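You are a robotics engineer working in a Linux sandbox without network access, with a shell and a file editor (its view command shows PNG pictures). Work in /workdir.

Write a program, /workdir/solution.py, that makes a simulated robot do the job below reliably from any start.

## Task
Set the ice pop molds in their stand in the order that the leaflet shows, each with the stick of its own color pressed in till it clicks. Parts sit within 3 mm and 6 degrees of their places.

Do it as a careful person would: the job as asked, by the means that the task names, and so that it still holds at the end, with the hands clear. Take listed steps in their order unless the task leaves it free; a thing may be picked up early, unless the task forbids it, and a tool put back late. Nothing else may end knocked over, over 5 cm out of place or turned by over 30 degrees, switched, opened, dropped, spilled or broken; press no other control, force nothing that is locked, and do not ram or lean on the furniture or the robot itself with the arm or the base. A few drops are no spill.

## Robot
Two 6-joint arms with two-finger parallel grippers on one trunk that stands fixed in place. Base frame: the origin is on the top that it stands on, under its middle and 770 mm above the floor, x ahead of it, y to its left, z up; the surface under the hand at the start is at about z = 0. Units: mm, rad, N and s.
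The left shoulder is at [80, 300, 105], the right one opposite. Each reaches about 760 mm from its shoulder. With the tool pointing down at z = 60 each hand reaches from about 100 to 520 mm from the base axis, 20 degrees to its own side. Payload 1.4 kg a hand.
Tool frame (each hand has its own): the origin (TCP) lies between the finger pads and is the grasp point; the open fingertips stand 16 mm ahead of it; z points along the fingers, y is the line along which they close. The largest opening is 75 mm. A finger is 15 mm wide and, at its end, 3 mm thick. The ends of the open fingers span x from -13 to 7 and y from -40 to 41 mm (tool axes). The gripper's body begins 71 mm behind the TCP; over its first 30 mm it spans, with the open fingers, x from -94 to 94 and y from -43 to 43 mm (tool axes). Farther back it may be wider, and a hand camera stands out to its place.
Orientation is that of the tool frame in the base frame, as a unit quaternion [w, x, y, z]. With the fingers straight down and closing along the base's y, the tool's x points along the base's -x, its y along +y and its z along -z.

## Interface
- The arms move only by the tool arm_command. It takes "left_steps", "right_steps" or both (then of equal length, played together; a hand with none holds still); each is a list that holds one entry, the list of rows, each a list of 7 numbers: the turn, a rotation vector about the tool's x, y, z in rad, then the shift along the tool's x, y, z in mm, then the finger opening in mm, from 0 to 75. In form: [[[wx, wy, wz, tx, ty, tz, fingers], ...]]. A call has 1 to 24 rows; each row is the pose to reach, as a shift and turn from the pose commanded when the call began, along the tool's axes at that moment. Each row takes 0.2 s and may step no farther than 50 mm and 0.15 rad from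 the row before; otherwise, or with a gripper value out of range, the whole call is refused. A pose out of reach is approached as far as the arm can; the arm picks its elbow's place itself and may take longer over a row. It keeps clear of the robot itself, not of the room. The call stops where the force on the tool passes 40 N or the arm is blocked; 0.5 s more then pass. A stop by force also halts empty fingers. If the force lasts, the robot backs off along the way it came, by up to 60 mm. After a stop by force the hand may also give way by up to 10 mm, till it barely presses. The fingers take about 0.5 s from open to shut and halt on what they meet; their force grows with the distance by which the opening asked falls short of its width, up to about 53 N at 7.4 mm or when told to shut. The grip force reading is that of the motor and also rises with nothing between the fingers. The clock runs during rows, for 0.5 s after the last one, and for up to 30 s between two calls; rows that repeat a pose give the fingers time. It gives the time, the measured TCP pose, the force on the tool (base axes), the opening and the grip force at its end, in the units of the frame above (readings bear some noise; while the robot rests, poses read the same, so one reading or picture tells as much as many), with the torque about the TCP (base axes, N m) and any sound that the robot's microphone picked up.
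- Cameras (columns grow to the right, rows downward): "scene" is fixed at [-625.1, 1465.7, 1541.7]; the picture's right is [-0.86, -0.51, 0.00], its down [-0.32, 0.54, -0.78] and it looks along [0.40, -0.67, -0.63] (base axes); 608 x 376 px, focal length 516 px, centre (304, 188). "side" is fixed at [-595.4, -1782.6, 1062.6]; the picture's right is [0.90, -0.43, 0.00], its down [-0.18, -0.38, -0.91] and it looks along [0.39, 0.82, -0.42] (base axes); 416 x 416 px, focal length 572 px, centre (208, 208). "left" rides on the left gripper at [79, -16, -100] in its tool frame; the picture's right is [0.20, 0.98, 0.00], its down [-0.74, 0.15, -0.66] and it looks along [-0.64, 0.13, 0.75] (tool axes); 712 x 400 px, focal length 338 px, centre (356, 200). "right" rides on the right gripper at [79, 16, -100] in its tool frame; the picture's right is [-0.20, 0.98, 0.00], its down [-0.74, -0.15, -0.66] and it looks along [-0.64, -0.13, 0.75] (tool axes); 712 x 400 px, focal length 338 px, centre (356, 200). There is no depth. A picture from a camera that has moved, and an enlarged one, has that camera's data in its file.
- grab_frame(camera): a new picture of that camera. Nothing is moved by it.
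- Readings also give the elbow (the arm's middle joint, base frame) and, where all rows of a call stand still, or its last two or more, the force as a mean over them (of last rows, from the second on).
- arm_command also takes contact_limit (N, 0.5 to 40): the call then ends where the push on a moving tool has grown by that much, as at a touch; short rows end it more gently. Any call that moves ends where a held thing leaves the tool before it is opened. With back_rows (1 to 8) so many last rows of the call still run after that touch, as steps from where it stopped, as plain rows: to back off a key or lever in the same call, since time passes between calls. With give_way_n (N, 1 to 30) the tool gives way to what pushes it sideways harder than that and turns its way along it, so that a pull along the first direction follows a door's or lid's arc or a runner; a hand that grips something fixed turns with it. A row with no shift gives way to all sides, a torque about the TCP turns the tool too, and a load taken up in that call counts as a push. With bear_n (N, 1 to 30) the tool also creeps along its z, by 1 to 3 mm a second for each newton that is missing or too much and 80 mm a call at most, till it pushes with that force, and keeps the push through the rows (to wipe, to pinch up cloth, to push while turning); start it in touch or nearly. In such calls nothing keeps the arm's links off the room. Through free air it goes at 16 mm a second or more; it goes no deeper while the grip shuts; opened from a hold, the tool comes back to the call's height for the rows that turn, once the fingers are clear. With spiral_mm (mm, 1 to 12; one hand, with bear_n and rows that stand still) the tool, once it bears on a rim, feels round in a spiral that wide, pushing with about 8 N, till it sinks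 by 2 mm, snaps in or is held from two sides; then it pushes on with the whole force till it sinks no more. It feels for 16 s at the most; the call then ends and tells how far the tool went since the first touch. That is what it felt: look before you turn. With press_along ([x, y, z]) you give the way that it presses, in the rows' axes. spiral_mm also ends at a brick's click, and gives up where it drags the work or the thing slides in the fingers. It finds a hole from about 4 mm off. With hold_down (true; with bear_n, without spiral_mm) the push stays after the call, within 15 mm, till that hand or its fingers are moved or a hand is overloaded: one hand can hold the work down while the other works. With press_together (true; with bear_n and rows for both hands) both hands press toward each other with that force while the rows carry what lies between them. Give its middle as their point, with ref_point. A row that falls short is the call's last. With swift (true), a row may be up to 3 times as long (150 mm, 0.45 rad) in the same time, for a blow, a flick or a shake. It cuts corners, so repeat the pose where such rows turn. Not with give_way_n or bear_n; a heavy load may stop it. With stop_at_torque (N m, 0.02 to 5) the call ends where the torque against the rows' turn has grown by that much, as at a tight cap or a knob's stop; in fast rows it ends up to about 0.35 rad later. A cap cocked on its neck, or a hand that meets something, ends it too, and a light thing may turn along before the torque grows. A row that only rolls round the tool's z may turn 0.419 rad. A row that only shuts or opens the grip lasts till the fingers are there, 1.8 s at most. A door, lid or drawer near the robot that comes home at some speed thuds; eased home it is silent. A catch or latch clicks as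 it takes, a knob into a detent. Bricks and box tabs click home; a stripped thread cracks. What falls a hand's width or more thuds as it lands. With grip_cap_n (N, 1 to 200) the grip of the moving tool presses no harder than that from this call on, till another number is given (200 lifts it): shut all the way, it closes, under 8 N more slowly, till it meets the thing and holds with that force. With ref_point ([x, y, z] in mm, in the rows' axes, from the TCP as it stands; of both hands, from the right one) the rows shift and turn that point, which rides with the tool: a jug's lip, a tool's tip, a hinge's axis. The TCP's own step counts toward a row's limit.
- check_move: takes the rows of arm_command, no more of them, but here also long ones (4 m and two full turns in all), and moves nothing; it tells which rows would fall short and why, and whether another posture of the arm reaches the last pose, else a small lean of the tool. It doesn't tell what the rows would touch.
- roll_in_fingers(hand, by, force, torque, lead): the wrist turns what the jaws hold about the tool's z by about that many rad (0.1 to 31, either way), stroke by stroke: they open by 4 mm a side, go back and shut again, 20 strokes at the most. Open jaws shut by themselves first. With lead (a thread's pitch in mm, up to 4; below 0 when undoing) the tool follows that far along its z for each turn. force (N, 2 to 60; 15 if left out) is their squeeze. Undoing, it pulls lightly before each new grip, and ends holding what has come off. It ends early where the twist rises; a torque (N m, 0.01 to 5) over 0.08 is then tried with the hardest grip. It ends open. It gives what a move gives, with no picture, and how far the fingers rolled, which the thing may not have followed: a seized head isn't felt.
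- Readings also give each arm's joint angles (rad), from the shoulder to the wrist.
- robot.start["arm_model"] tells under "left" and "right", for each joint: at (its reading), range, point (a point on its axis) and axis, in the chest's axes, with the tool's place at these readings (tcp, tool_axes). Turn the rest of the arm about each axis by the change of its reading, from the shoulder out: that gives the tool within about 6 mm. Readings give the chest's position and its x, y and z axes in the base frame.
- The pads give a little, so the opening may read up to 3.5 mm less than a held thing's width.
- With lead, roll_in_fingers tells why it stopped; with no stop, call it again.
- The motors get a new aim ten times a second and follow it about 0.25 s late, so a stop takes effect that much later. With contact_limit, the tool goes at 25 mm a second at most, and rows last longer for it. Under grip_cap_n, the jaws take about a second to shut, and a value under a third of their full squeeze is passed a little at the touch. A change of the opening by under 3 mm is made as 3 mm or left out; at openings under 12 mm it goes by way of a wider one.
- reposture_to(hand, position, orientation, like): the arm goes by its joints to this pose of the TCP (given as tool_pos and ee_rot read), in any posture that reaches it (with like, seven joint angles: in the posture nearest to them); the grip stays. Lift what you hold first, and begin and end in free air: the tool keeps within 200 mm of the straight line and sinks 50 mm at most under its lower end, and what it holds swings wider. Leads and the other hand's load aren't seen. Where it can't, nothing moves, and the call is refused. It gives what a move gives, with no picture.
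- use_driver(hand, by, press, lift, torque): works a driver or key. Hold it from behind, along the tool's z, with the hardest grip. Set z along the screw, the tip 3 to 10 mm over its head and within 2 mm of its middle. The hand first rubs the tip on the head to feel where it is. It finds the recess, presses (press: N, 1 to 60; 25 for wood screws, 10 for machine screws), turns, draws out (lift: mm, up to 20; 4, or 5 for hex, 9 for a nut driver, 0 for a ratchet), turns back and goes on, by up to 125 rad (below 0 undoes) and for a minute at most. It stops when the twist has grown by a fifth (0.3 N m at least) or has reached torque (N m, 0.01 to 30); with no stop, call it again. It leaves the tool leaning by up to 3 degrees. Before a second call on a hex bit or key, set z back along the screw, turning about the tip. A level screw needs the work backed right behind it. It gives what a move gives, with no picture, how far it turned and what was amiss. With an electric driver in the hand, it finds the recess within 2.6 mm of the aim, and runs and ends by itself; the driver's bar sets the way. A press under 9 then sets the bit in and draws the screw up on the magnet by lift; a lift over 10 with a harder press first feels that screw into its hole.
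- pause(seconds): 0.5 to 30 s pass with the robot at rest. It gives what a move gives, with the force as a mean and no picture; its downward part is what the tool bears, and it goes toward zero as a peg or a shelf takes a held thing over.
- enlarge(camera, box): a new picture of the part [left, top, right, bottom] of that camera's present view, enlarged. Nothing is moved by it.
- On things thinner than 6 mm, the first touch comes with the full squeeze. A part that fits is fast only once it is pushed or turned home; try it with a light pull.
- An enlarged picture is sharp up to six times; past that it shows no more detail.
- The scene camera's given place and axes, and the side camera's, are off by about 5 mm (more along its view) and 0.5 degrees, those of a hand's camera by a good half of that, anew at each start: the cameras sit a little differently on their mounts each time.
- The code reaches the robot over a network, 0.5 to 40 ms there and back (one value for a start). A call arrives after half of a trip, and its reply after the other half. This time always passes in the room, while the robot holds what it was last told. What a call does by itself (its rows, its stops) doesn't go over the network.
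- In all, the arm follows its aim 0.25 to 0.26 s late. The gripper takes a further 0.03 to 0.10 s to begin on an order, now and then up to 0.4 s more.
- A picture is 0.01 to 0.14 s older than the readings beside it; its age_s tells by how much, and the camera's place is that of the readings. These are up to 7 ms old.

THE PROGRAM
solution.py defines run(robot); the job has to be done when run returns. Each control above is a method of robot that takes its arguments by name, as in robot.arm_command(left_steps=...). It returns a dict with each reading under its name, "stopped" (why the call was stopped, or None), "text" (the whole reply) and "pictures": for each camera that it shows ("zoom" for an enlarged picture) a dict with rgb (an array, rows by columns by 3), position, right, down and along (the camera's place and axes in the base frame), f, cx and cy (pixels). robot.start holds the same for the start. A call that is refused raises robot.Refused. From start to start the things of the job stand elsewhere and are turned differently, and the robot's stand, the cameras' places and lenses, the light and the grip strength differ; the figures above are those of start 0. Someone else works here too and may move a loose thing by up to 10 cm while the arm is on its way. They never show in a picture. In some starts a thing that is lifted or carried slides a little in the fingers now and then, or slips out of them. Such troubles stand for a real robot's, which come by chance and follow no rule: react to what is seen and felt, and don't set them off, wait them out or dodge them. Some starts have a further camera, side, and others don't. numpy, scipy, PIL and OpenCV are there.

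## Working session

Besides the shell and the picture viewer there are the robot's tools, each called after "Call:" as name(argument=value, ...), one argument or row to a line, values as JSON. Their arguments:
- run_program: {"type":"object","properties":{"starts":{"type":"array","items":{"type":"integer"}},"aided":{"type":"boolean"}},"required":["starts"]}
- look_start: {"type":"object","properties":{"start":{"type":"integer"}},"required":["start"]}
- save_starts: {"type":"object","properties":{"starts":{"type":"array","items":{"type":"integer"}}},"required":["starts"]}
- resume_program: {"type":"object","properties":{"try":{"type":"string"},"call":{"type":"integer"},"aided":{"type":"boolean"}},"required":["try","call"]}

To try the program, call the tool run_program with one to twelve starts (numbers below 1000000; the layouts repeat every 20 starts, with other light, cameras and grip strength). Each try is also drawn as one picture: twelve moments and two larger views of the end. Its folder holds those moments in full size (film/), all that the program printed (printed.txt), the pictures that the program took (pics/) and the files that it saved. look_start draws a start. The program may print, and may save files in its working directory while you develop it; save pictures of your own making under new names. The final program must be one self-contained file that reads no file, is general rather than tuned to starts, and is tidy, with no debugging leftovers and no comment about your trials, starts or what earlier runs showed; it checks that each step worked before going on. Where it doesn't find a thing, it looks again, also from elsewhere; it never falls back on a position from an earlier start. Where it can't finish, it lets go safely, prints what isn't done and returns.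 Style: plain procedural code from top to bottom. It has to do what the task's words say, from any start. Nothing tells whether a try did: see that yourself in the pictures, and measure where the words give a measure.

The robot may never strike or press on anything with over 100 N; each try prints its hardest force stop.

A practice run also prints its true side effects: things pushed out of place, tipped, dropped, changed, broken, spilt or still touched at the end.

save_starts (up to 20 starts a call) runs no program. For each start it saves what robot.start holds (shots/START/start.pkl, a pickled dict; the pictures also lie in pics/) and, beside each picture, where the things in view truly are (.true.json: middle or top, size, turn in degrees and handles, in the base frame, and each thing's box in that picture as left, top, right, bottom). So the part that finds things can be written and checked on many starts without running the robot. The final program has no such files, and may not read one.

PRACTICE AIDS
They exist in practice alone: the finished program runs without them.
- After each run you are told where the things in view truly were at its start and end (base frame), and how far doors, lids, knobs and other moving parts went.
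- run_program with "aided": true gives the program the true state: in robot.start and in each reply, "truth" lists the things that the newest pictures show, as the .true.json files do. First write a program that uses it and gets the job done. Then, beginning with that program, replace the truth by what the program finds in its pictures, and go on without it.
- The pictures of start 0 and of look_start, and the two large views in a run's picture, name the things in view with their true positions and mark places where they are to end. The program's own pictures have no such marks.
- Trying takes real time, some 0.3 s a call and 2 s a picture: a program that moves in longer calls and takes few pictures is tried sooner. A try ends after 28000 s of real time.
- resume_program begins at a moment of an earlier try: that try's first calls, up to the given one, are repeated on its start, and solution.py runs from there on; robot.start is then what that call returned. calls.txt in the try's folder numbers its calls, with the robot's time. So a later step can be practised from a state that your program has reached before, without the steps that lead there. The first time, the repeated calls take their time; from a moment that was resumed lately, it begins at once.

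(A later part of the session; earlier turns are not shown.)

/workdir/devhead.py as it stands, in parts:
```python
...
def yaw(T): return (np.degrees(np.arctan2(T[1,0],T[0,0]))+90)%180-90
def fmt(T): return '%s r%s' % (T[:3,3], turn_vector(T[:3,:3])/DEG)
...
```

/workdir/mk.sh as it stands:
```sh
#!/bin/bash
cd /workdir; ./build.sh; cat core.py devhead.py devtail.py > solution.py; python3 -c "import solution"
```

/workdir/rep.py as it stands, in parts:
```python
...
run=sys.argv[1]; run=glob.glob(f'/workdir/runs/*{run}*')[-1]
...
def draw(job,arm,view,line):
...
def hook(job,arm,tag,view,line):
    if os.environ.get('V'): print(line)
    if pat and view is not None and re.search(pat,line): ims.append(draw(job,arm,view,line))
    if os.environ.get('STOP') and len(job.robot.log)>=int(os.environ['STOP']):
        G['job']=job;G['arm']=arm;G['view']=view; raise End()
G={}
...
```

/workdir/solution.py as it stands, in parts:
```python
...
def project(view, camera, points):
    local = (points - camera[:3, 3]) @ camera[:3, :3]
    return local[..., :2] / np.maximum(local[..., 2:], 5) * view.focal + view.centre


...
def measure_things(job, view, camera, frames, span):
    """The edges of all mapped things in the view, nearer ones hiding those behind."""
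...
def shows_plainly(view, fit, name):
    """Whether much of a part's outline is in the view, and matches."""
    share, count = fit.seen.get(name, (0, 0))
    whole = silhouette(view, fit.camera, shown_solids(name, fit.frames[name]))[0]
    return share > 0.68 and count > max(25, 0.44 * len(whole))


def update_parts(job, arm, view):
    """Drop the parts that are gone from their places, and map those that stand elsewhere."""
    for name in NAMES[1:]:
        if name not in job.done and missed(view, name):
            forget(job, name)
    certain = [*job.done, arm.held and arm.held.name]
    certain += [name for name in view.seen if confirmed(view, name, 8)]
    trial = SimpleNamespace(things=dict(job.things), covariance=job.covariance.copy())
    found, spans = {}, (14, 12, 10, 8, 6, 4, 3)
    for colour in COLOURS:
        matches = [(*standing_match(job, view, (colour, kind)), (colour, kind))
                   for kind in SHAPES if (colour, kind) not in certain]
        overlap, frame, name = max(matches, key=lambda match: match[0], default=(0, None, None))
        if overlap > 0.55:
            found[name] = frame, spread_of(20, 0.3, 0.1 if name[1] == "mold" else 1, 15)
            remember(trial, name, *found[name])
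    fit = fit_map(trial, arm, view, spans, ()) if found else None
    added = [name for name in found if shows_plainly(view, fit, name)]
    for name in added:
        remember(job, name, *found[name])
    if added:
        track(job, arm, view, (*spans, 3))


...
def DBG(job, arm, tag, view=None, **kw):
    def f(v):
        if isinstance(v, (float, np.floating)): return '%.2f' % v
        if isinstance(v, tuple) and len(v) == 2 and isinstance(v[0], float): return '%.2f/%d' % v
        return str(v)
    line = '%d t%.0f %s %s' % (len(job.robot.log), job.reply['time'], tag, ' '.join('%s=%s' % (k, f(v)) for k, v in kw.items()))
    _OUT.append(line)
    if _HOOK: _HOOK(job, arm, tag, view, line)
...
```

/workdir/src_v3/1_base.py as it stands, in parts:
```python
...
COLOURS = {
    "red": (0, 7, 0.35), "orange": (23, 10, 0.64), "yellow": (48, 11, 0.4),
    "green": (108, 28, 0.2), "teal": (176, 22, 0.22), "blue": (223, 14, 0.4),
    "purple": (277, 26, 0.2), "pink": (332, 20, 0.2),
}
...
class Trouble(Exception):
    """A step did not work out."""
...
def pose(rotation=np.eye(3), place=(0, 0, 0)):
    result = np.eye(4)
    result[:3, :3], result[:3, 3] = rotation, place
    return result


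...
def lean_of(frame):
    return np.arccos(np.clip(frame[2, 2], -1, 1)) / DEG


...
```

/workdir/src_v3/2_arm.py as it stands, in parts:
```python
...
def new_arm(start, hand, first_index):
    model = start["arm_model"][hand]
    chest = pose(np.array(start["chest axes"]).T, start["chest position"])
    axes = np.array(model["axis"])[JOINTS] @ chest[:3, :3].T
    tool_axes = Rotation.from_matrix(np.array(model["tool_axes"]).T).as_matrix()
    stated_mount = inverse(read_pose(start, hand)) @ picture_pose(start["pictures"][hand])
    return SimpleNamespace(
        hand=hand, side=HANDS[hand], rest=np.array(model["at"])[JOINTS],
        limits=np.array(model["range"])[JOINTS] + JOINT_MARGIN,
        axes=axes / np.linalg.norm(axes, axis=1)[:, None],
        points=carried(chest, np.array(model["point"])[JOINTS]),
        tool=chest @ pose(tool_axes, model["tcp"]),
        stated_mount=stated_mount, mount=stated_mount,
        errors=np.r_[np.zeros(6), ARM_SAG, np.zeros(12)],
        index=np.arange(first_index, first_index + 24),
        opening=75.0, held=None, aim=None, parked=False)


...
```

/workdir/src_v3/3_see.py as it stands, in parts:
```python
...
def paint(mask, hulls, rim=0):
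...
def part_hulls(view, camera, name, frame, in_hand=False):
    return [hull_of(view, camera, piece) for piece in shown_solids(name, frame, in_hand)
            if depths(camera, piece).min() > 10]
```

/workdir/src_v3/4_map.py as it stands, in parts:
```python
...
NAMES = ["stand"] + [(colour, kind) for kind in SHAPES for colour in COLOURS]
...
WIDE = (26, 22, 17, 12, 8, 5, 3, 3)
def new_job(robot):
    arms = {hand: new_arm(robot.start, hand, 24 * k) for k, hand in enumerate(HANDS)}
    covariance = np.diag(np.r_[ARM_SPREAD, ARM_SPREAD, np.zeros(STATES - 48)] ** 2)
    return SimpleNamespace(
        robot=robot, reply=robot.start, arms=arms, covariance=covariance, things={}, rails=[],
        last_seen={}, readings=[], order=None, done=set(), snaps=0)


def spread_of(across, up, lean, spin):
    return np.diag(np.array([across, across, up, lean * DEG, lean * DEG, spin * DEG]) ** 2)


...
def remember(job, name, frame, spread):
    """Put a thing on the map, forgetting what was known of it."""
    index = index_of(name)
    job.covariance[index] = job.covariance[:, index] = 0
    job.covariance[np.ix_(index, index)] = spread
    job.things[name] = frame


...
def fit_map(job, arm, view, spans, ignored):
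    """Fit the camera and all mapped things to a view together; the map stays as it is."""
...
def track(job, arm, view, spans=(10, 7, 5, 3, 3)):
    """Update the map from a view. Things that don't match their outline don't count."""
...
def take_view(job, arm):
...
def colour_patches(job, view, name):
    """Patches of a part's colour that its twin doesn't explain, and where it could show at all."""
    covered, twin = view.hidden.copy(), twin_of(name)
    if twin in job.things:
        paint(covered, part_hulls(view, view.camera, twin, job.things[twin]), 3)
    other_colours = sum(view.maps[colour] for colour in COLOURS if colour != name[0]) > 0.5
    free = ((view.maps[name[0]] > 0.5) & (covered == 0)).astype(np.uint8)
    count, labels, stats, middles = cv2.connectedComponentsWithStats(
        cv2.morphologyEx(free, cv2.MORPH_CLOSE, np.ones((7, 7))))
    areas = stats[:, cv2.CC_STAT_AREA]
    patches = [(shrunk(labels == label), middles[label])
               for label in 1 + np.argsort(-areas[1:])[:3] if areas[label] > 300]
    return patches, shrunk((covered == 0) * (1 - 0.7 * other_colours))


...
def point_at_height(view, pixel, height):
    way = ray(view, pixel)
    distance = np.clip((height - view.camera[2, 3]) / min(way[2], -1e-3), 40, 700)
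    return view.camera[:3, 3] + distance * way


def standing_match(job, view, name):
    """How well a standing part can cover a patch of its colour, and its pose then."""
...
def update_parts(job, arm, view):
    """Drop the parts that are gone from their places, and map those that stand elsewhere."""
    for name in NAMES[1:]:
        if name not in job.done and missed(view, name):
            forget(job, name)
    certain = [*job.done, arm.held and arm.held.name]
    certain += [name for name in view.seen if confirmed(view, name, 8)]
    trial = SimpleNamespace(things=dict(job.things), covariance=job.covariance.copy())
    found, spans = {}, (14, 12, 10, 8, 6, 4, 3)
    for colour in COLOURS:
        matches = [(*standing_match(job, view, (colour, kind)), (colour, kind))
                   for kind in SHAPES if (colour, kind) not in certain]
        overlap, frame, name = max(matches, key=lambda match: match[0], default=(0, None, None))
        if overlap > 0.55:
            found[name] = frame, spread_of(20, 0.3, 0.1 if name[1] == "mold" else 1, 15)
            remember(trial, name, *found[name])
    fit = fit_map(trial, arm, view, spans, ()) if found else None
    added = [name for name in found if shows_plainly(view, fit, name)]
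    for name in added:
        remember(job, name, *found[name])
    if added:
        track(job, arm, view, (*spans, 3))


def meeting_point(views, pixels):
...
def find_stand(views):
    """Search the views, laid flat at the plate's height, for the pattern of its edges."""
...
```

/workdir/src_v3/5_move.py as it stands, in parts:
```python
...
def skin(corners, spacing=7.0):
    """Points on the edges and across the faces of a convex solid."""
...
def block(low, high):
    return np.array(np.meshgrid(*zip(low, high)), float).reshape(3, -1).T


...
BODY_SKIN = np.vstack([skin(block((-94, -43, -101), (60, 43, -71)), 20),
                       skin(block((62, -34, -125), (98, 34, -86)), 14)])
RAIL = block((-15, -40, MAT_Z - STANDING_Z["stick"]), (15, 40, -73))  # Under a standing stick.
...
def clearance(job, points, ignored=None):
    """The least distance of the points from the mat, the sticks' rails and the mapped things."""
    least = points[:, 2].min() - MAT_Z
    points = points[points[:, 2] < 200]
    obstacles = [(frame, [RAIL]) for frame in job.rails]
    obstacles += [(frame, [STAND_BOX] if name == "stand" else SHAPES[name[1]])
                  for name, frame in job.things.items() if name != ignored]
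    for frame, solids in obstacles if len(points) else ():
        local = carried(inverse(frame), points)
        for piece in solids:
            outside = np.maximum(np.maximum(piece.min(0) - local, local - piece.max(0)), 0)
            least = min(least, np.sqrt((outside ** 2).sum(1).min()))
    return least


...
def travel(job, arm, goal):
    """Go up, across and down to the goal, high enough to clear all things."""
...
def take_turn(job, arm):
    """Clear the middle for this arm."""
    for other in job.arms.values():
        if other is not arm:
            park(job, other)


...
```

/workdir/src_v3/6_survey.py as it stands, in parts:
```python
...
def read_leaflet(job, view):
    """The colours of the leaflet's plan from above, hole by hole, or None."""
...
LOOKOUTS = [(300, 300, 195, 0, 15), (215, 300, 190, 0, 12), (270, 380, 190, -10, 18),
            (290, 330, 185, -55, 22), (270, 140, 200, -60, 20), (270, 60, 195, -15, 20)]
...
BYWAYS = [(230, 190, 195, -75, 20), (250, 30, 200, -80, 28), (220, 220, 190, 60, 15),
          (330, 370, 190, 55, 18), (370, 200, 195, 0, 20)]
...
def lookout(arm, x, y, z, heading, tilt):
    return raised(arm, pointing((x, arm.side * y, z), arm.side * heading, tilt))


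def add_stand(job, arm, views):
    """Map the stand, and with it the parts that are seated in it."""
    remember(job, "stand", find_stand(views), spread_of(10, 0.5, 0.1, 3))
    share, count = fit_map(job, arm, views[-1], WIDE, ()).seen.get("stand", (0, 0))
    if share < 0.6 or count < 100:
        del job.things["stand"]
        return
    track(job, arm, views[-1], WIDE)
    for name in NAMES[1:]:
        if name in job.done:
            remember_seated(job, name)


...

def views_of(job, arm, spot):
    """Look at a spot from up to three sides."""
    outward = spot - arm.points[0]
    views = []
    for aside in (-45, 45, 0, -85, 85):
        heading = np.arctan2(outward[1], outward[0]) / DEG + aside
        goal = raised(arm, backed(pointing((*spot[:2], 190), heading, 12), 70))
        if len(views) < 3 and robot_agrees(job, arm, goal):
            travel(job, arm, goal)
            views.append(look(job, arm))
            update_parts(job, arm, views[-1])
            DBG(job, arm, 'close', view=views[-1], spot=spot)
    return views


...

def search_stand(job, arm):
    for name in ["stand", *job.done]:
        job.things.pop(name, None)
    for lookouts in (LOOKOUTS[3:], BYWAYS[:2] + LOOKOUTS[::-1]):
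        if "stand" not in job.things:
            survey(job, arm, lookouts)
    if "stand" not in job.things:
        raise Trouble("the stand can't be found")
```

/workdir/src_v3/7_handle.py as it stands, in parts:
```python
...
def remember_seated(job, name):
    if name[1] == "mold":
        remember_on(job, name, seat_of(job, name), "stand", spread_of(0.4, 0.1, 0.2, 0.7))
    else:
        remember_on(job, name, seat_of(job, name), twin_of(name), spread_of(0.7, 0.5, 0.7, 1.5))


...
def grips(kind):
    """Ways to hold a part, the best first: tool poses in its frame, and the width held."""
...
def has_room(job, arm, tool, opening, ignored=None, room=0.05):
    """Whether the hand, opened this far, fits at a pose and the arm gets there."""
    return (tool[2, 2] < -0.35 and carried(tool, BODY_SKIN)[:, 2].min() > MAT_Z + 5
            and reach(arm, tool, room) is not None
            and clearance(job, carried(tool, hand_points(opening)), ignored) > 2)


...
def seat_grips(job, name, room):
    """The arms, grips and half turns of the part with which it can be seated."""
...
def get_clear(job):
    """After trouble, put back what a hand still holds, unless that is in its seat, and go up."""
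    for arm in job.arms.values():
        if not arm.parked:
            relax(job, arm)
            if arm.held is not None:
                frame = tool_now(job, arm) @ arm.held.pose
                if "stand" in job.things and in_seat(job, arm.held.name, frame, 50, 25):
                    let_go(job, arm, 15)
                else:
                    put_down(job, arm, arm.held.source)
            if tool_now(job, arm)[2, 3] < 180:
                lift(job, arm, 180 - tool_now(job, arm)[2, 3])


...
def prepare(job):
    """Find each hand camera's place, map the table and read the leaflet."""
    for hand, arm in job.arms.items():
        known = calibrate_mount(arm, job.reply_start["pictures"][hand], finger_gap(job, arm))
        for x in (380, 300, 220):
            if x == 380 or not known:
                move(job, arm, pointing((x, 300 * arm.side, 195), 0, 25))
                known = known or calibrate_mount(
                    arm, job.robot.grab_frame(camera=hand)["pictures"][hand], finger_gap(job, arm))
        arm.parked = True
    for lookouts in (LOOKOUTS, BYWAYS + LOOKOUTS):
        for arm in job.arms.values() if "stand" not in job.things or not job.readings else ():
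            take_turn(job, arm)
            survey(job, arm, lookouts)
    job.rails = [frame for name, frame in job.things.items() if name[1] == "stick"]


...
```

View /workdir/v/a.png

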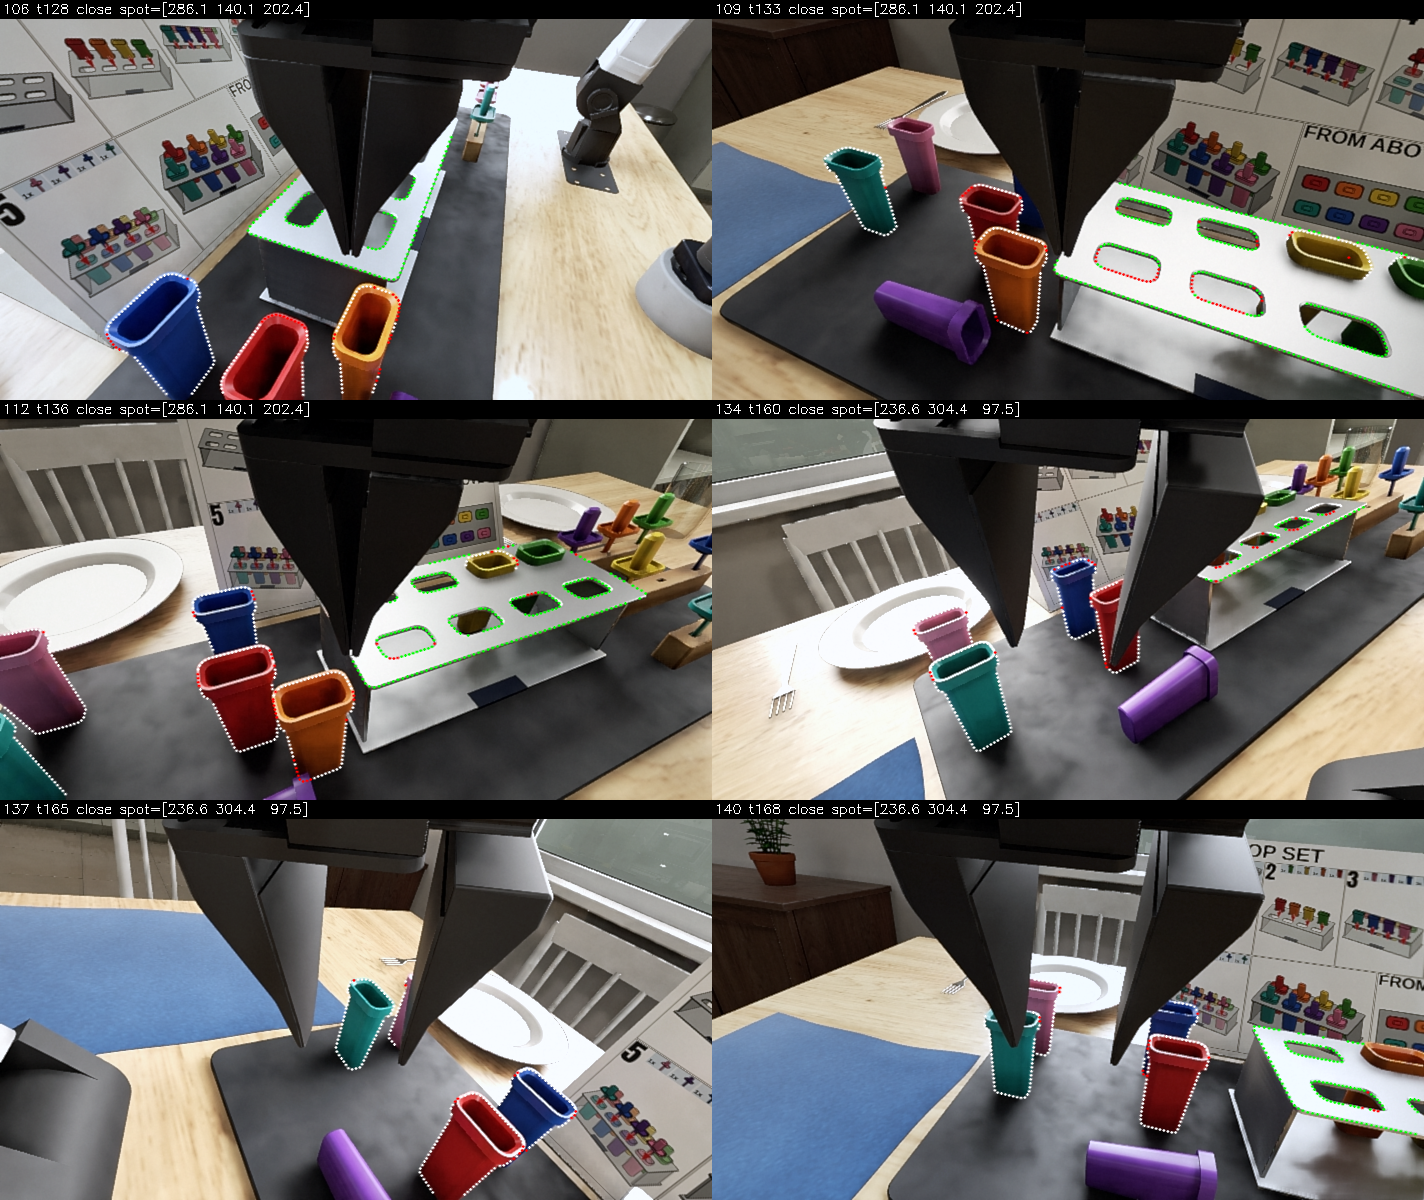

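```bash
cd /workdir && python3 - <<'E'
import pickle,numpy as np,collections,re
start,log=pickle.load(open('/workdir/runs/028_start8/log.pkl','rb'))
C=collections.Counter()
for i in range(184,462):
    n,k,r=log[i]
    t=r[1] if isinstance(r,tuple) else r['text']
    C[(n,list(k)[0],re.sub(r'[-\d.]+','#',t)[:420])]+=1
for k,v in C.most_common(8): print(v,k)
E
cat > post4.py <<'E'
job=G['job']; name=('purple','mold')
print(S.fmt(job.things[name]))
import collections
def d(a,g): return (a.hand[0],round(180-S.lean_of(g.pose)),round(np.degrees(np.arctan2(g.pose[1,2],g.pose[0,2]))),round(g.width))
print('seat',sorted(set(d(a,g) for a,g,f in S.seat_grips(job,name,0.05) if g.width<35)))
print('first',[d(a,g) for g in S.grips('mold') for a in job.arms.values() if S.has_room(job,a,job.things[name]@g.pose,g.width+20)])
E
STOP=462 POST=/workdir/post4.py python3 rep.py 028_start8
```

```text
167 ('check_move', 'left_steps', 'every row is in reach')
65 ('check_move', 'right_steps', 'every row is in reach')
25 ('check_move', 'right_steps', "right hand would fall short: row # (row #: the arm would meet the robot's body; short by # mm and # rad; no clear posture reaches the last pose from here; it does with the tool turned by [#, #, #] rad about the base axes)")
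16 ('check_move', 'left_steps', "left hand would fall short: row # (row #: the arm would meet the robot's body; short by # mm and # rad; no clear posture reaches the last pose from here; it does with the tool turned by [#, #, #] rad about the base axes)")
4 ('check_move', 'left_steps', "left hand would fall short: row # (row #: the arm would meet the robot's body; short by # mm and # rad; another posture of the arm reaches the last pose)")
1 ('arm_command', 'left_steps', 'time: #\nleft_tool_pos: [#, #, #]\nleft_ee_rot: [#, #, #, #]\nleft_force: [#, #, #]\nleft_moment: [#, #, #]\nleft_gripper_width: #\nleft_finger_force: #\nleft_joint angles: [#, #, #, #, #, #, #]\nleft_elbow: [#, #, #]\nright_tool_pos: [#, #, #]\nright_ee_rot: [#, #, #, #]\nright_force: [#, #, #]\nright_moment: [#, #, #]\nright_gripper_width: #\nright_finger_force: #\nright_joint angles: [#, #, #, #, #, #, #]\nright_elbow: [#, #, #]\n')
[233.7 199.6  36.4] r[84.5 -1.6 -1.4]
seat [('l', 5, -90, 29), ('l', 5, 90, 29), ('l', 10, -90, 29), ('l', 10, 90, 29), ('l', 12, -90, 29), ('l', 12, 90, 29), ('l', 15, -90, 29), ('l', 15, 90, 29), ('l', 17, -90, 29), ('l', 17, 90, 29), ('l', 20, -90, 29), ('l', 20, 90, 29), ('l', 22, -90, 29), ('l', 22, 90, 29), ('l', 25, -90, 29), ('l', 25, 90, 29), ('l', 28, -90, 29), ('l', 28, 90, 29), ('l', 30, -90, 29), ('l', 30, 90, 29), ('l', 32, -90, 29), ('l', 32, 90, 29), ('l', 35, -90, 29), ('l', 35, 90, 29), ('l', 38, -90, 29), ('l', 38, 90, 29), ('l', 40, -90, 29), ('l', 40, 90, 29), ('l', 42, -90, 29), ('l', 42, 90, 29), ('r', 5, -90, 29), ('r', 5, 90, 29), ('r', 10, -90, 29), ('r', 10, 90, 29), ('r', 12, -90, 29), ('r', 12, 90, 29), ('r', 15, -90, 29), ('r', 15, 90, 29), ('r', 17, -90, 29), ('r', 17, 90, 29), ('r', 20, -90, 29), ('r', 20, 90, 29), ('r', 22, -90, 29), ('r',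 22, 90, 29), ('r', 25, -90, 29), ('r', 25, 90, 29), ('r', 28, -90, 29), ('r', 28, 90, 29), ('r', 30, -90, 29), ('r', 30, 90, 29), ('r', 32, -90, 29), ('r', 32, 90, 29), ('r', 35, -90, 29), ('r', 35, 90, 29), ('r', 38, -90, 29), ('r', 38, 90, 29), ('r', 40, -90, 29), ('r', 40, 90, 29), ('r', 42, -90, 29), ('r', 42, 90, 29), ('r', 55, -90, 29), ('r', 55, 90, 29)]
first [('l', 75, -90, 29), ('l', 80, -90, 29), ('l', 85, -90, 29), ('l', 90, -90, 29), ('l', 95, -90, 29), ('l', 100, -90, 29), ('l', 105, -90, 29), ('l', 110, -90, 29), ('l', 115, -90, 29), ('l', 85, -90, 29), ('l', 95, -90, 29), ('l', 105, -90, 29), ('l', 115, -90, 29)]
```

```bash
cd /workdir && cat > post5.py <<'E'
job,arm,view=G['job'],G['arm'],G['view']
name=('pink','stick')
print(S.standing_match(job,view,name))
cv2.imwrite('/workdir/v/a.png',np.vstack([draw(job,arm,view,''),np.dstack([(view.maps['pink'][::-1,::-1]*255).astype(np.uint8)]*3)]))
E
STOP=19 POST=/workdir/post5.py python3 rep.py 028_start8; cat > post6.py <<'E'
job,arm,view=G['job'],G['arm'],G['view']
for px,z in (((721-712,312-0),9),((841-712,153),9),((1062-712,400-1),9)):
    print(S.point_at_height(view,(711-px[0],399-px[1]),z))
E
STOP=109 POST=/workdir/post6.py python3 rep.py 028_start8
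```

```text
(np.float64(0.5641112706862471), array([[   1. ,    0. ,    0. ,  233.6],
       [   0. ,    1. ,    0. , -284.1],
       [   0. ,    0. ,    1. ,  119. ],
       [   0. ,    0. ,    0. ,    1. ]]))
[182.3 419.    9. ]
[414.2 545.4   9. ]
[225.7 126.3   9. ]
```

View /workdir/v/a.png

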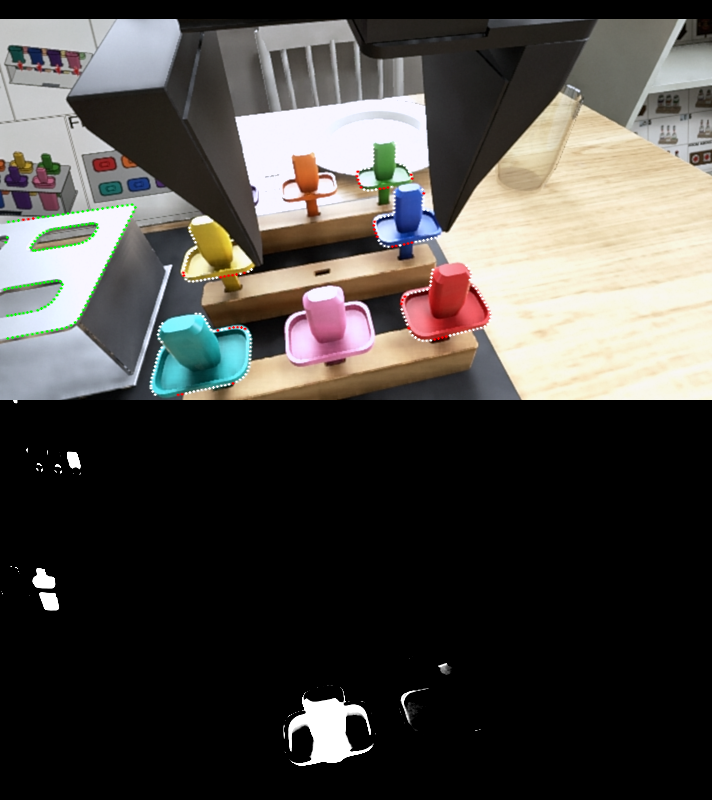

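View /workdir/runs/028_start8/film.png

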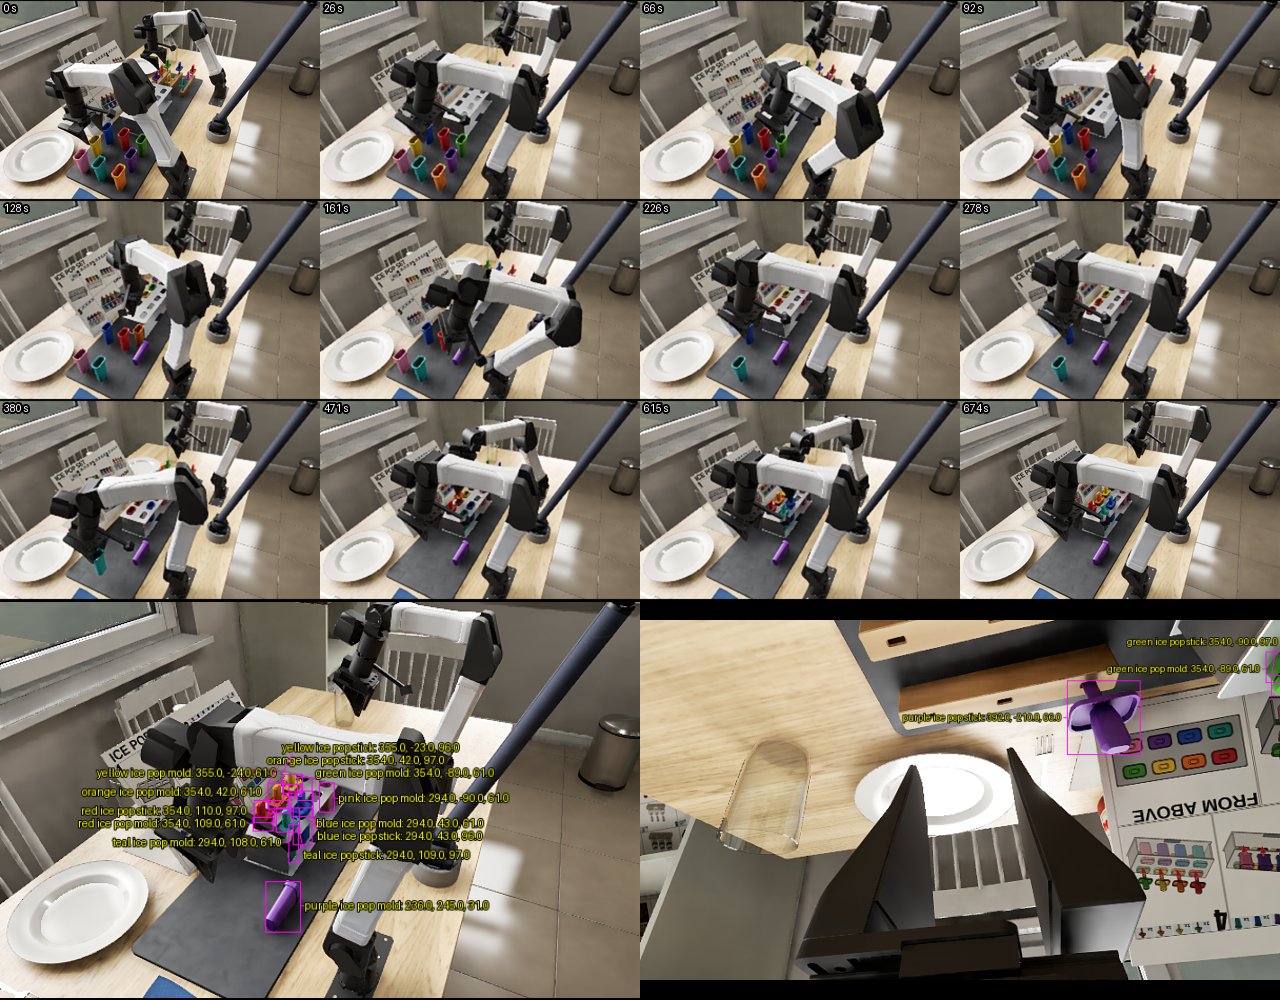

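```bash
cd /workdir && cat > post5.py <<'E'
job,arm,view=G['job'],G['arm'],G['view']
def at(x,y): 
    x,y=711-x,399-y; return view.image[y,x].round(),round(float(view.hue[y,x])),round(float(view.saturation[y,x]),2)
for p in ((300,345),(358,335),(324,295),(326,318),(288,330),(370,330),(330,350),(295,185),(325,183),(305,165),(475,315),(420,318)): print(p,at(*p))
for n,f in job.things.items():
    if n!='stand' and n[0] in('purple','red'): 
        m=S.paint(np.zeros(view.hue.shape,np.uint8),S.part_hulls(view,view.camera,n,f))>0
        if m.sum(): print(n,np.percentile(view.hue[m],[5,50,95]))
E
STOP=19 POST=/workdir/post5.py python3 rep.py 028_start8; cat colstat.py | head -30
```

```text
(300, 345) (array([250., 227., 255.], dtype=float32), 289, 0.11)
(358, 335) (array([250., 229., 255.], dtype=float32), 287, 0.1)
(324, 295) (array([249., 248., 255.], dtype=float32), 253, 0.03)
(326, 318) (array([199., 113., 148.], dtype=float32), 336, 0.43)
(288, 330) (array([208., 155., 189.], dtype=float32), 322, 0.23)
(370, 330) (array([209., 149., 188.], dtype=float32), 320, 0.26)
(330, 350) (array([167.,  83., 118.], dtype=float32), 335, 0.51)
(295, 185) (array([250., 237., 244.], dtype=float32), 331, 0.05)
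(325, 183) (array([250., 247., 255.], dtype=float32), 263, 0.03)
(305, 165) (array([205., 109.,  52.], dtype=float32), 22, 0.75)
(475, 315) (array([241.,  94., 100.], dtype=float32), 358, 0.61)
(420, 318) (array([248., 134., 145.], dtype=float32), 354, 0.46)
('purple', 'stick') [ 17.1  28.1 252. ]
('red', 'stick') [  0.7 353.9 359.5]
import pickle,cv2,json,numpy as np
from collections import defaultdict
D=defaultdict(list)
for i in range(20):
    s=pickle.load(open(f'shots/{i}/start.pkl','rb'))
    for c in ('left','right'):
        hsv=cv2.cvtColor(s['pictures'][c]['rgb'].astype(np.float32)/255,cv2.COLOR_RGB2HSV)
        for x in json.load(open(f'shots/{i}/pics/000_{c}.true.json'))['things']:
            if 'box' not in x: continue
            l,t,r,b=x['box']
            if b-t<50: continue
            w,h=r-l,b-t
            P=hsv[t+h//4:b-h//4,l+w//3:r-w//3].reshape(-1,3); P=P[P[:,2]>0.15]
            H=(P[:,0]+30)%360-30
            D[x['name']].append(np.r_[np.percentile(H,[10,50,90]),np.percentile(P[:,1],[10,50,90]),np.percentile(P[:,2],[10,50,90])])
np.set_printoptions(precision=2,suppress=True,linewidth=150)
for k,v in D.items(): print(k,len(v),'\n',np.min(v,0),'\n',np.median(v,0),'\n',np.max(v,0))
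# hue/sat histogram of the collected views
for run in ('006_start1','006_start6'):
    log=pickle.load(open(f'runs/{run}/log.pkl','rb'))
    ims=[]
    for h in ('left','right'):
        A=np.vstack([r['pictures'][h]['rgb'] for r in log if h in r['pictures']])
        hsv=cv2.cvtColor(A.astype(np.float32)/255,cv2.COLOR_RGB2HSV).reshape(-1,3); hsv=hsv[hsv[:,2]>0.15]
        H,_,_=np.histogram2d(hsv[:,1],(hsv[:,0]+30)%360,bins=[100,360],range=[[0,1],[0,360]])
        im=cv2.applyColorMap((np.clip((np.log(H+1)-2)/6,0,1)*255).astype(np.uint8),cv2.COLORMAP_INFERNO); im=cv2.resize(im,(1080,200),interpolation=0)
        for x in range(0,360,30): cv2.line(im,(x*3,0),(x*3,200),(255,255,255),1); cv2.putText(im,str(x-30),(x*3+2,12),0,0.4,(255,255,255))
        ims.append(im)
    cv2.imwrite(f'v/h{run[-1]}.png',np.vstack(ims))
cv2.imwrite('v/a.png',np.vstack([cv2.imread('v/h1.png'),cv2.imread('v/h6.png')]))
```

```bash
cd /workdir && python3 - <<'E'
p='src/1_base.py'; s=open(p).read()
s=s.replace('"purple": (277, 26, 0.2), "pink": (332, 20, 0.2),','"purple": (277, 26, 0.2), "pink": (330, 22, 0.17),')
open(p,'w').write(s)
p='src/4_map.py'; s=open(p).read()
s=s.replace('''    other_colours = sum(view.maps[colour] for colour in COLOURS if colour != name[0]) > 0.5
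''','''    unclear = sum(view.maps[colour] for colour in COLOURS if colour != name[0]) > 0.5
    unclear |= (view.value > 0.93) & (view.maps[name[0]] <= 0.5)
''').replace("(1 - 0.7 * other_colours)","(1 - 0.7 * unclear)")
open(p,'w').write(s)
E
./mk.sh; cat > post7.py <<'E'
job=G['job']; X={'mold':dict(green=(237,230),purple=(237,305),orange=(237,380),red=(315,230),teal=(315,380),blue=(393,230),yellow=(393,305),pink=(393,380)),'stick':dict(red=(237,-360),pink=(237,-285),teal=(236,-210),blue=(316,-360),yellow=(316,-210),green=(392,-360),orange=(392,-285),purple=(392,-210))}
print('missing',[n for n in S.NAMES if n not in job.things],'wrong',[(n,f[:2,3]) for n,f in job.things.items() if n!='stand' and np.linalg.norm(f[:2,3]-X[n[1]][n[0]])>16])
E
for s in 4 5 6 7 8 9; do SRC=/workdir/solution.py POST=/workdir/post7.py STOP=27 python3 rep.py 028_start$s; done
```

```text
missing [('pink', 'stick')] wrong []
missing [('pink', 'stick')] wrong []
missing [('green', 'stick'), ('pink', 'stick')] wrong [(('blue', 'stick'), array([ 292.2, -354.3])), (('red', 'stick'), array([ 212.5, -353.4])), (('yellow', 'stick'), array([ 292.4, -206.5])), (('purple', 'stick'), array([ 366.3, -207.4])), (('teal', 'stick'), array([ 212.5, -206.1])), (('orange', 'stick'), array([ 366.6, -283. ]))]
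missing [] wrong []
missing [('pink', 'stick')] wrong []
missing [] wrong []
```

```bash
cd /workdir && cat > dbgsp.py <<'E'
import re
s=open('solution.py').read()
s=s.replace('''    return share > 0.68 and count''','''    if name[1]=='stick' and name[0] in ('pink','green'): print(name,round(share,2),count,len(whole))
    return share > 0.68 and count''').replace('''        if overlap > 0.55:
''','''        if name and colour=='pink' and overlap>0.3: print('ov',name,round(overlap,2))
        if overlap > 0.55:
''')
open('/tmp/sp.py','w').write(s)
E
python3 dbgsp.py; for s in 4 5 6 8; do echo $s; SRC=/tmp/sp.py STOP=27 python3 rep.py 028_start$s | tr '\n' ';'; done; SRC=/tmp/sp.py STOP=23 N=4 python3 rep.py 028_start6 survey >/dev/null
```

```text
4
ov ('pink', 'mold') 0.91;('green', 'stick') 0.76 49 56;ov ('pink', 'stick') 0.62;('pink', 'stick') 0.65 65 73;ov ('pink', 'stick') 0.8;('pink', 'stick') 1.0 33 85;ov ('pink', 'stick') 0.47;5
ov ('pink', 'mold') 0.88;ov ('pink', 'stick') 0.43;ov ('pink', 'stick') 0.39;('green', 'stick') 0.74 46 55;ov ('pink', 'stick') 0.4;ov ('pink', 'stick') 0.83;('pink', 'stick') 1.0 32 86;ov ('pink', 'stick') 0.47;ov ('pink', 'stick') 0.42;6
ov ('pink', 'mold') 0.87;ov ('pink', 'stick') 0.46;('green', 'stick') 0.59 44 52;ov ('pink', 'stick') 0.7;('green', 'stick') 0.42 31 40;('pink', 'stick') 0.6 55 76;('green', 'stick') 0.28 40 47;ov ('pink', 'stick') 0.48;('green', 'stick') 0.4 60 70;ov ('pink', 'stick') 0.3;ov ('pink', 'stick') 0.38;8
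ov ('pink', 'mold') 0.88;ov ('pink', 'stick') 0.38;('green', 'stick') 0.78 46 53;ov ('pink', 'stick') 0.77;('pink', 'stick') 0.66 64 71;ov ('pink', 'stick') 0.65;('pink', 'stick') 0.63 27 90;ov ('pink', 'stick') 0.52;ov ('pink', 'stick') 0.38;
```

View /workdir/v/a.png

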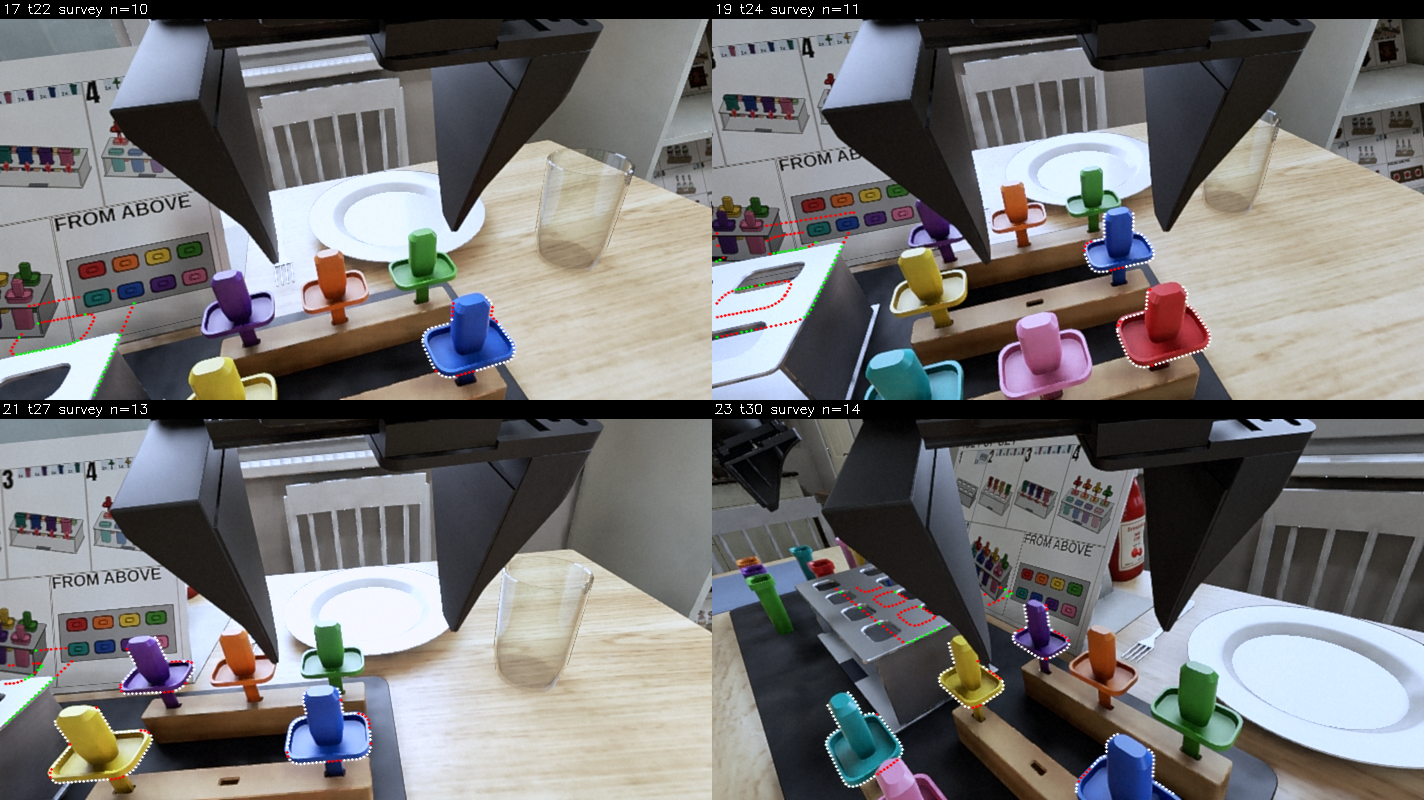

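```bash
cd /workdir && python3 - <<'E'
def sub(p,a,b,new):
    s=open(p).read(); i=s.index(a); j=s.index(b,i); open(p,'w').write(s[:i]+new+s[j:])
def rep(p,a,b):
    s=open(p).read(); assert a in s,(p,a); open(p,'w').write(s.replace(a,b))
rep('src/2_arm.py' if 'opening=75.0, held=None' in open('src/2_arm.py').read() else 'src/1_base.py','opening=75.0, held=None, aim=None, parked=False)','opening=75.0, held=None, aim=None, parked=False, knows_stand=False)')
rep('src/4_map.py','return share > 0.68 and','return share > 0.6 and')
rep('src/4_map.py','things={}, rails=[],','things={}, rails={},')
rep('src/4_map.py','''        track(job, arm, view, (*spans, 3))
''','''        track(job, arm, view, (*spans, 3))
    job.rails.update({name: job.things[name] for name in added if name[1] == "stick"})
''')
rep('src/5_move.py','for frame in job.rails]','for frame in job.rails.values()]')
rep('src/5_move.py','''                       skin(block((62, -34, -125), (98, 34, -86)), 14)])''','''                       skin(block((62, -34, -125), (98, 34, -86)), 14),
                       skin(block((-40, -40, -220), (40, 40, -101)), 35)])''')
rep('src/7_handle.py','''    job.rails = [frame for name, frame in job.things.items() if name[1] == "stick"]
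''','')
sub('src/6_survey.py','def add_stand','def views_of','''def lock_on_stand(job, arm, views):
    """Map the stand from the views or, if the other arm has, make this arm agree with that."""
    found, errors = find_stand(views), arm.errors.copy()
    known = "stand" in job.things
    if known:
        arm.errors[12:14] += job.things["stand"][:2, 3] - found[:2, 3]
    else:
        remember(job, "stand", found, spread_of(10, 0.5, 0.1, 3))
    share, count = fit_map(job, arm, views[-1], WIDE, NAMES[1:]).seen.get("stand", (0, 0))
    arm.knows_stand = share > 0.6 and count > 100
    if arm.knows_stand:
        track(job, arm, views[-1], WIDE)
        for name in NAMES[1:]:
            if name in job.done and not known:
                remember_seated(job, name)
    elif known:
        arm.errors = errors
    else:
        del job.things["stand"]


def survey(job, arm, lookouts):
    """Map what this hand's camera finds on its side and in the middle, and read the leaflet."""
    waiting = []
    take_turn(job, arm)
    for place in lookouts:
        travel(job, arm, lookout(arm, *place))
        waiting.append(take_view(job, arm))
        if not arm.knows_stand and place[1] < 200:
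            lock_on_stand(job, arm, waiting)
        while arm.knows_stand and waiting:
            view = waiting.pop()
            track(job, arm, view, WIDE)
            update_parts(job, arm, view)
            order = read_leaflet(job, view)
            if order:
                job.readings.append(tuple(order))
            DBG(job, arm, 'survey', view=view, n=len(job.things), stand=view.seen.get('stand'))


''')
s=open('src/6_survey.py').read()
s=s[:s.index('def search_stand')]+'''def search_stand(job, arm):
    for name in ["stand", *job.done]:
        job.things.pop(name, None)
    arm.knows_stand = False
    for lookouts in (LOOKOUTS[3:], BYWAYS[:2] + LOOKOUTS[::-1]):
        if not arm.knows_stand:
            survey(job, arm, lookouts)
    if not arm.knows_stand:
        raise Trouble("the stand can't be found")
'''
open('src/6_survey.py','w').write(s)
rep('src/7_handle.py','''        for arm in job.arms.values() if "stand" not in job.things or not job.readings else ():
            take_turn(job, arm)
            survey(job, arm, lookouts)
''','''        for arm in job.arms.values():
            if not arm.knows_stand or not job.readings:
                survey(job, arm, lookouts)
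''')
E
./mk.sh; for s in 4 5 6 7 8 9; do SRC=/workdir/solution.py POST=/workdir/post7.py STOP=27 python3 rep.py 028_start$s | cut -c1-200; done;  SRC=/workdir/solution.py V=1 STOP=27 python3 rep.py 028_start6
```

```text
missing [('red', 'stick'), ('green', 'stick'), ('teal', 'stick'), ('blue', 'stick'), ('pink', 'stick')] wrong []
missing [('pink', 'stick')] wrong []
missing [('pink', 'stick')] wrong []
missing [] wrong []
missing [('pink', 'stick')] wrong []
missing [('red', 'stick'), ('green', 'stick'), ('teal', 'stick'), ('blue', 'stick'), ('pink', 'stick')] wrong []
12 t14 survey n=2 stand=0.92/318
12 t14 survey n=6 stand=1.00/100
12 t14 survey n=7 stand=0.86/51
12 t14 survey n=9 stand=0.98/170
12 t14 survey n=9 stand=0.93/82
14 t17 survey n=9 stand=0.86/571
25 t32 survey n=10 stand=0.94/299
25 t32 survey n=13 stand=0.97/94
25 t32 survey n=14 stand=0.96/25
25 t32 survey n=15 stand=0.83/136
25 t32 survey n=15 stand=1.00/63
27 t36 survey n=16 stand=0.82/454
```

```bash
cd /workdir && python3 - <<'E'
s=open('rep.py').read()
s=s.replace("if os.environ.get('STOP') and len(job.robot.log)>=int(os.environ['STOP']):","if (os.environ.get('STOP') and len(job.robot.log)>=int(os.environ['STOP'])) or os.environ.get('TAG')==tag:")
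open('rep.py','w').write(s)
s=open('dbgsp.py').read()
s=s.replace("0.68","0.6").replace("open('/tmp/sp.py'","s=s.replace('    arm.knows_stand = share > 0.6','    print(\"lock\",arm.hand,share,count,found[:2,3],yaw(found))\\n    arm.knows_stand = share > 0.6')\nopen('/tmp/sp.py'").replace("in ('pink','green')","in ('pink',)")
open('dbgsp.py','w').write(s)
E
python3 dbgsp.py; for s in 4 5 6 8 9; do echo "== $s"; SRC=/tmp/sp.py POST=/workdir/post7.py TAG=surveyed python3 rep.py 028_start$s | tr '\n' ';'; done
```

```text
== 4
lock left 0.970873786407767 309 [324.  -4.] -2.0;ov ('pink', 'mold') 0.91;lock right 0.10646387832699619 263 [346.  -6.] -4.0;lock right 0.8392523364485981 535 [328.  -4.] -6.0;ov ('pink', 'stick') 0.48;ov ('pink', 'stick') 0.8;('pink', 'stick') 0.97 33 86;ov ('pink', 'stick') 0.62;('pink', 'stick') 0.58 65 73;missing [('pink', 'stick')] wrong [];== 5
lock left 0.9680511182108626 313 [318.   6.] -2.0;ov ('pink', 'mold') 0.91;ov ('pink', 'stick') 0.43;lock right 0.9254237288135593 295 [334.  10.] -4.0;ov ('pink', 'stick') 0.49;ov ('pink', 'stick') 0.83;('pink', 'stick') 1.0 31 85;ov ('pink', 'stick') 0.4;ov ('pink', 'stick') 0.38;ov ('pink', 'stick') 0.42;missing [('pink', 'stick')] wrong [];== 6
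lock left 0.9182389937106918 318 [326.   0.] 2.0;ov ('pink', 'mold') 0.9;lock right 0.939799331103679 299 [310.   0.] 0.0;ov ('pink', 'stick') 0.49;ov ('pink', 'stick') 0.7;('pink', 'stick') 0.58 55 75;ov ('pink', 'stick') 0.4;missing [('pink', 'stick')] wrong [];== 8
lock left 0.9383116883116883 308 [320.  10.] 0.0;ov ('pink', 'mold') 0.94;ov ('pink', 'stick') 0.38;lock right 0.9409722222222222 288 [332.  36.] 4.0;ov ('pink', 'stick') 0.52;ov ('pink', 'stick') 0.65;('pink', 'stick') 0.63 27 90;ov ('pink', 'stick') 0.76;('pink', 'stick') 0.55 64 71;ov ('pink', 'stick') 0.38;missing [('pink', 'stick')] wrong [];== 9
lock left 0.8829113924050633 316 [326.   6.] -4.0;ov ('pink', 'mold') 0.91;ov ('pink', 'stick') 0.42;lock right 0.19230769230769232 260 [ 388. -202.] 2.0;lock right 0.857685009487666 527 [324.   0.] -2.0;ov ('pink', 'stick') 0.42;ov ('pink', 'stick') 0.77;('pink', 'stick') 1.0 26 84;ov ('pink', 'stick') 0.87;('pink', 'stick') 0.95 62 70;missing [] wrong [];
```

```bash
cd /workdir && sed -i 's/arm.knows_stand = share > 0.6 and/arm.knows_stand = share > 0.72 and/' src/6_survey.py && ./mk.sh && cat > t25.py <<'E'
import sys,os,re,subprocess
src=open('/workdir/solution.py').read()
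src=src.replace('''    added = [name for name in found if shows_plainly''','''    if ('pink','stick') in found and fit.seen.get(('pink','stick'),(0,0))[1]>50:
        nm=('pink','stick'); pts,nor,off,clear=measure_things(trial,view,fit.camera,fit.frames,3)[nm]
        px=project(view,fit.camera,pts); c=px.mean(0).astype(int); x0,y0=max(c[0]-70,0),max(c[1]-60,0)
        a=view.image.astype(np.uint8)[...,::-1]; b=np.dstack([(view.maps['pink']*255).astype(np.uint8)]*3); o=[]
        for im in (a,b):
            im=cv2.resize(im[y0:y0+120,x0:x0+140],None,fx=3,fy=3)
            for p,f,k in zip(px,off,clear): cv2.circle(im,tuple(((p-[x0,y0]+0.5)*3).astype(int).tolist()),2,(0,255,0) if k and abs(f)<1.6 else (0,0,255) if k else (255,0,0),-1)
            o.append(im[::-1,::-1])
        cv2.imwrite('/tmp/pk_%s.png'%TAGN,np.vstack(o))
    added = [name for name in found if shows_plainly''')
for s in (4,6,8):
    open('/tmp/sp.py','w').write(src+'\nTAGN=%d\n'%s)
    subprocess.run('SRC=/tmp/sp.py TAG=surveyed python3 rep.py 028_start%d'%s,shell=True)
import cv2,numpy as np
cv2.imwrite('v/a.png',np.hstack([cv2.imread('/tmp/pk_%d.png'%s) for s in (4,6,8)]))
E
python3 t25.py
```

```text
(no output)
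```

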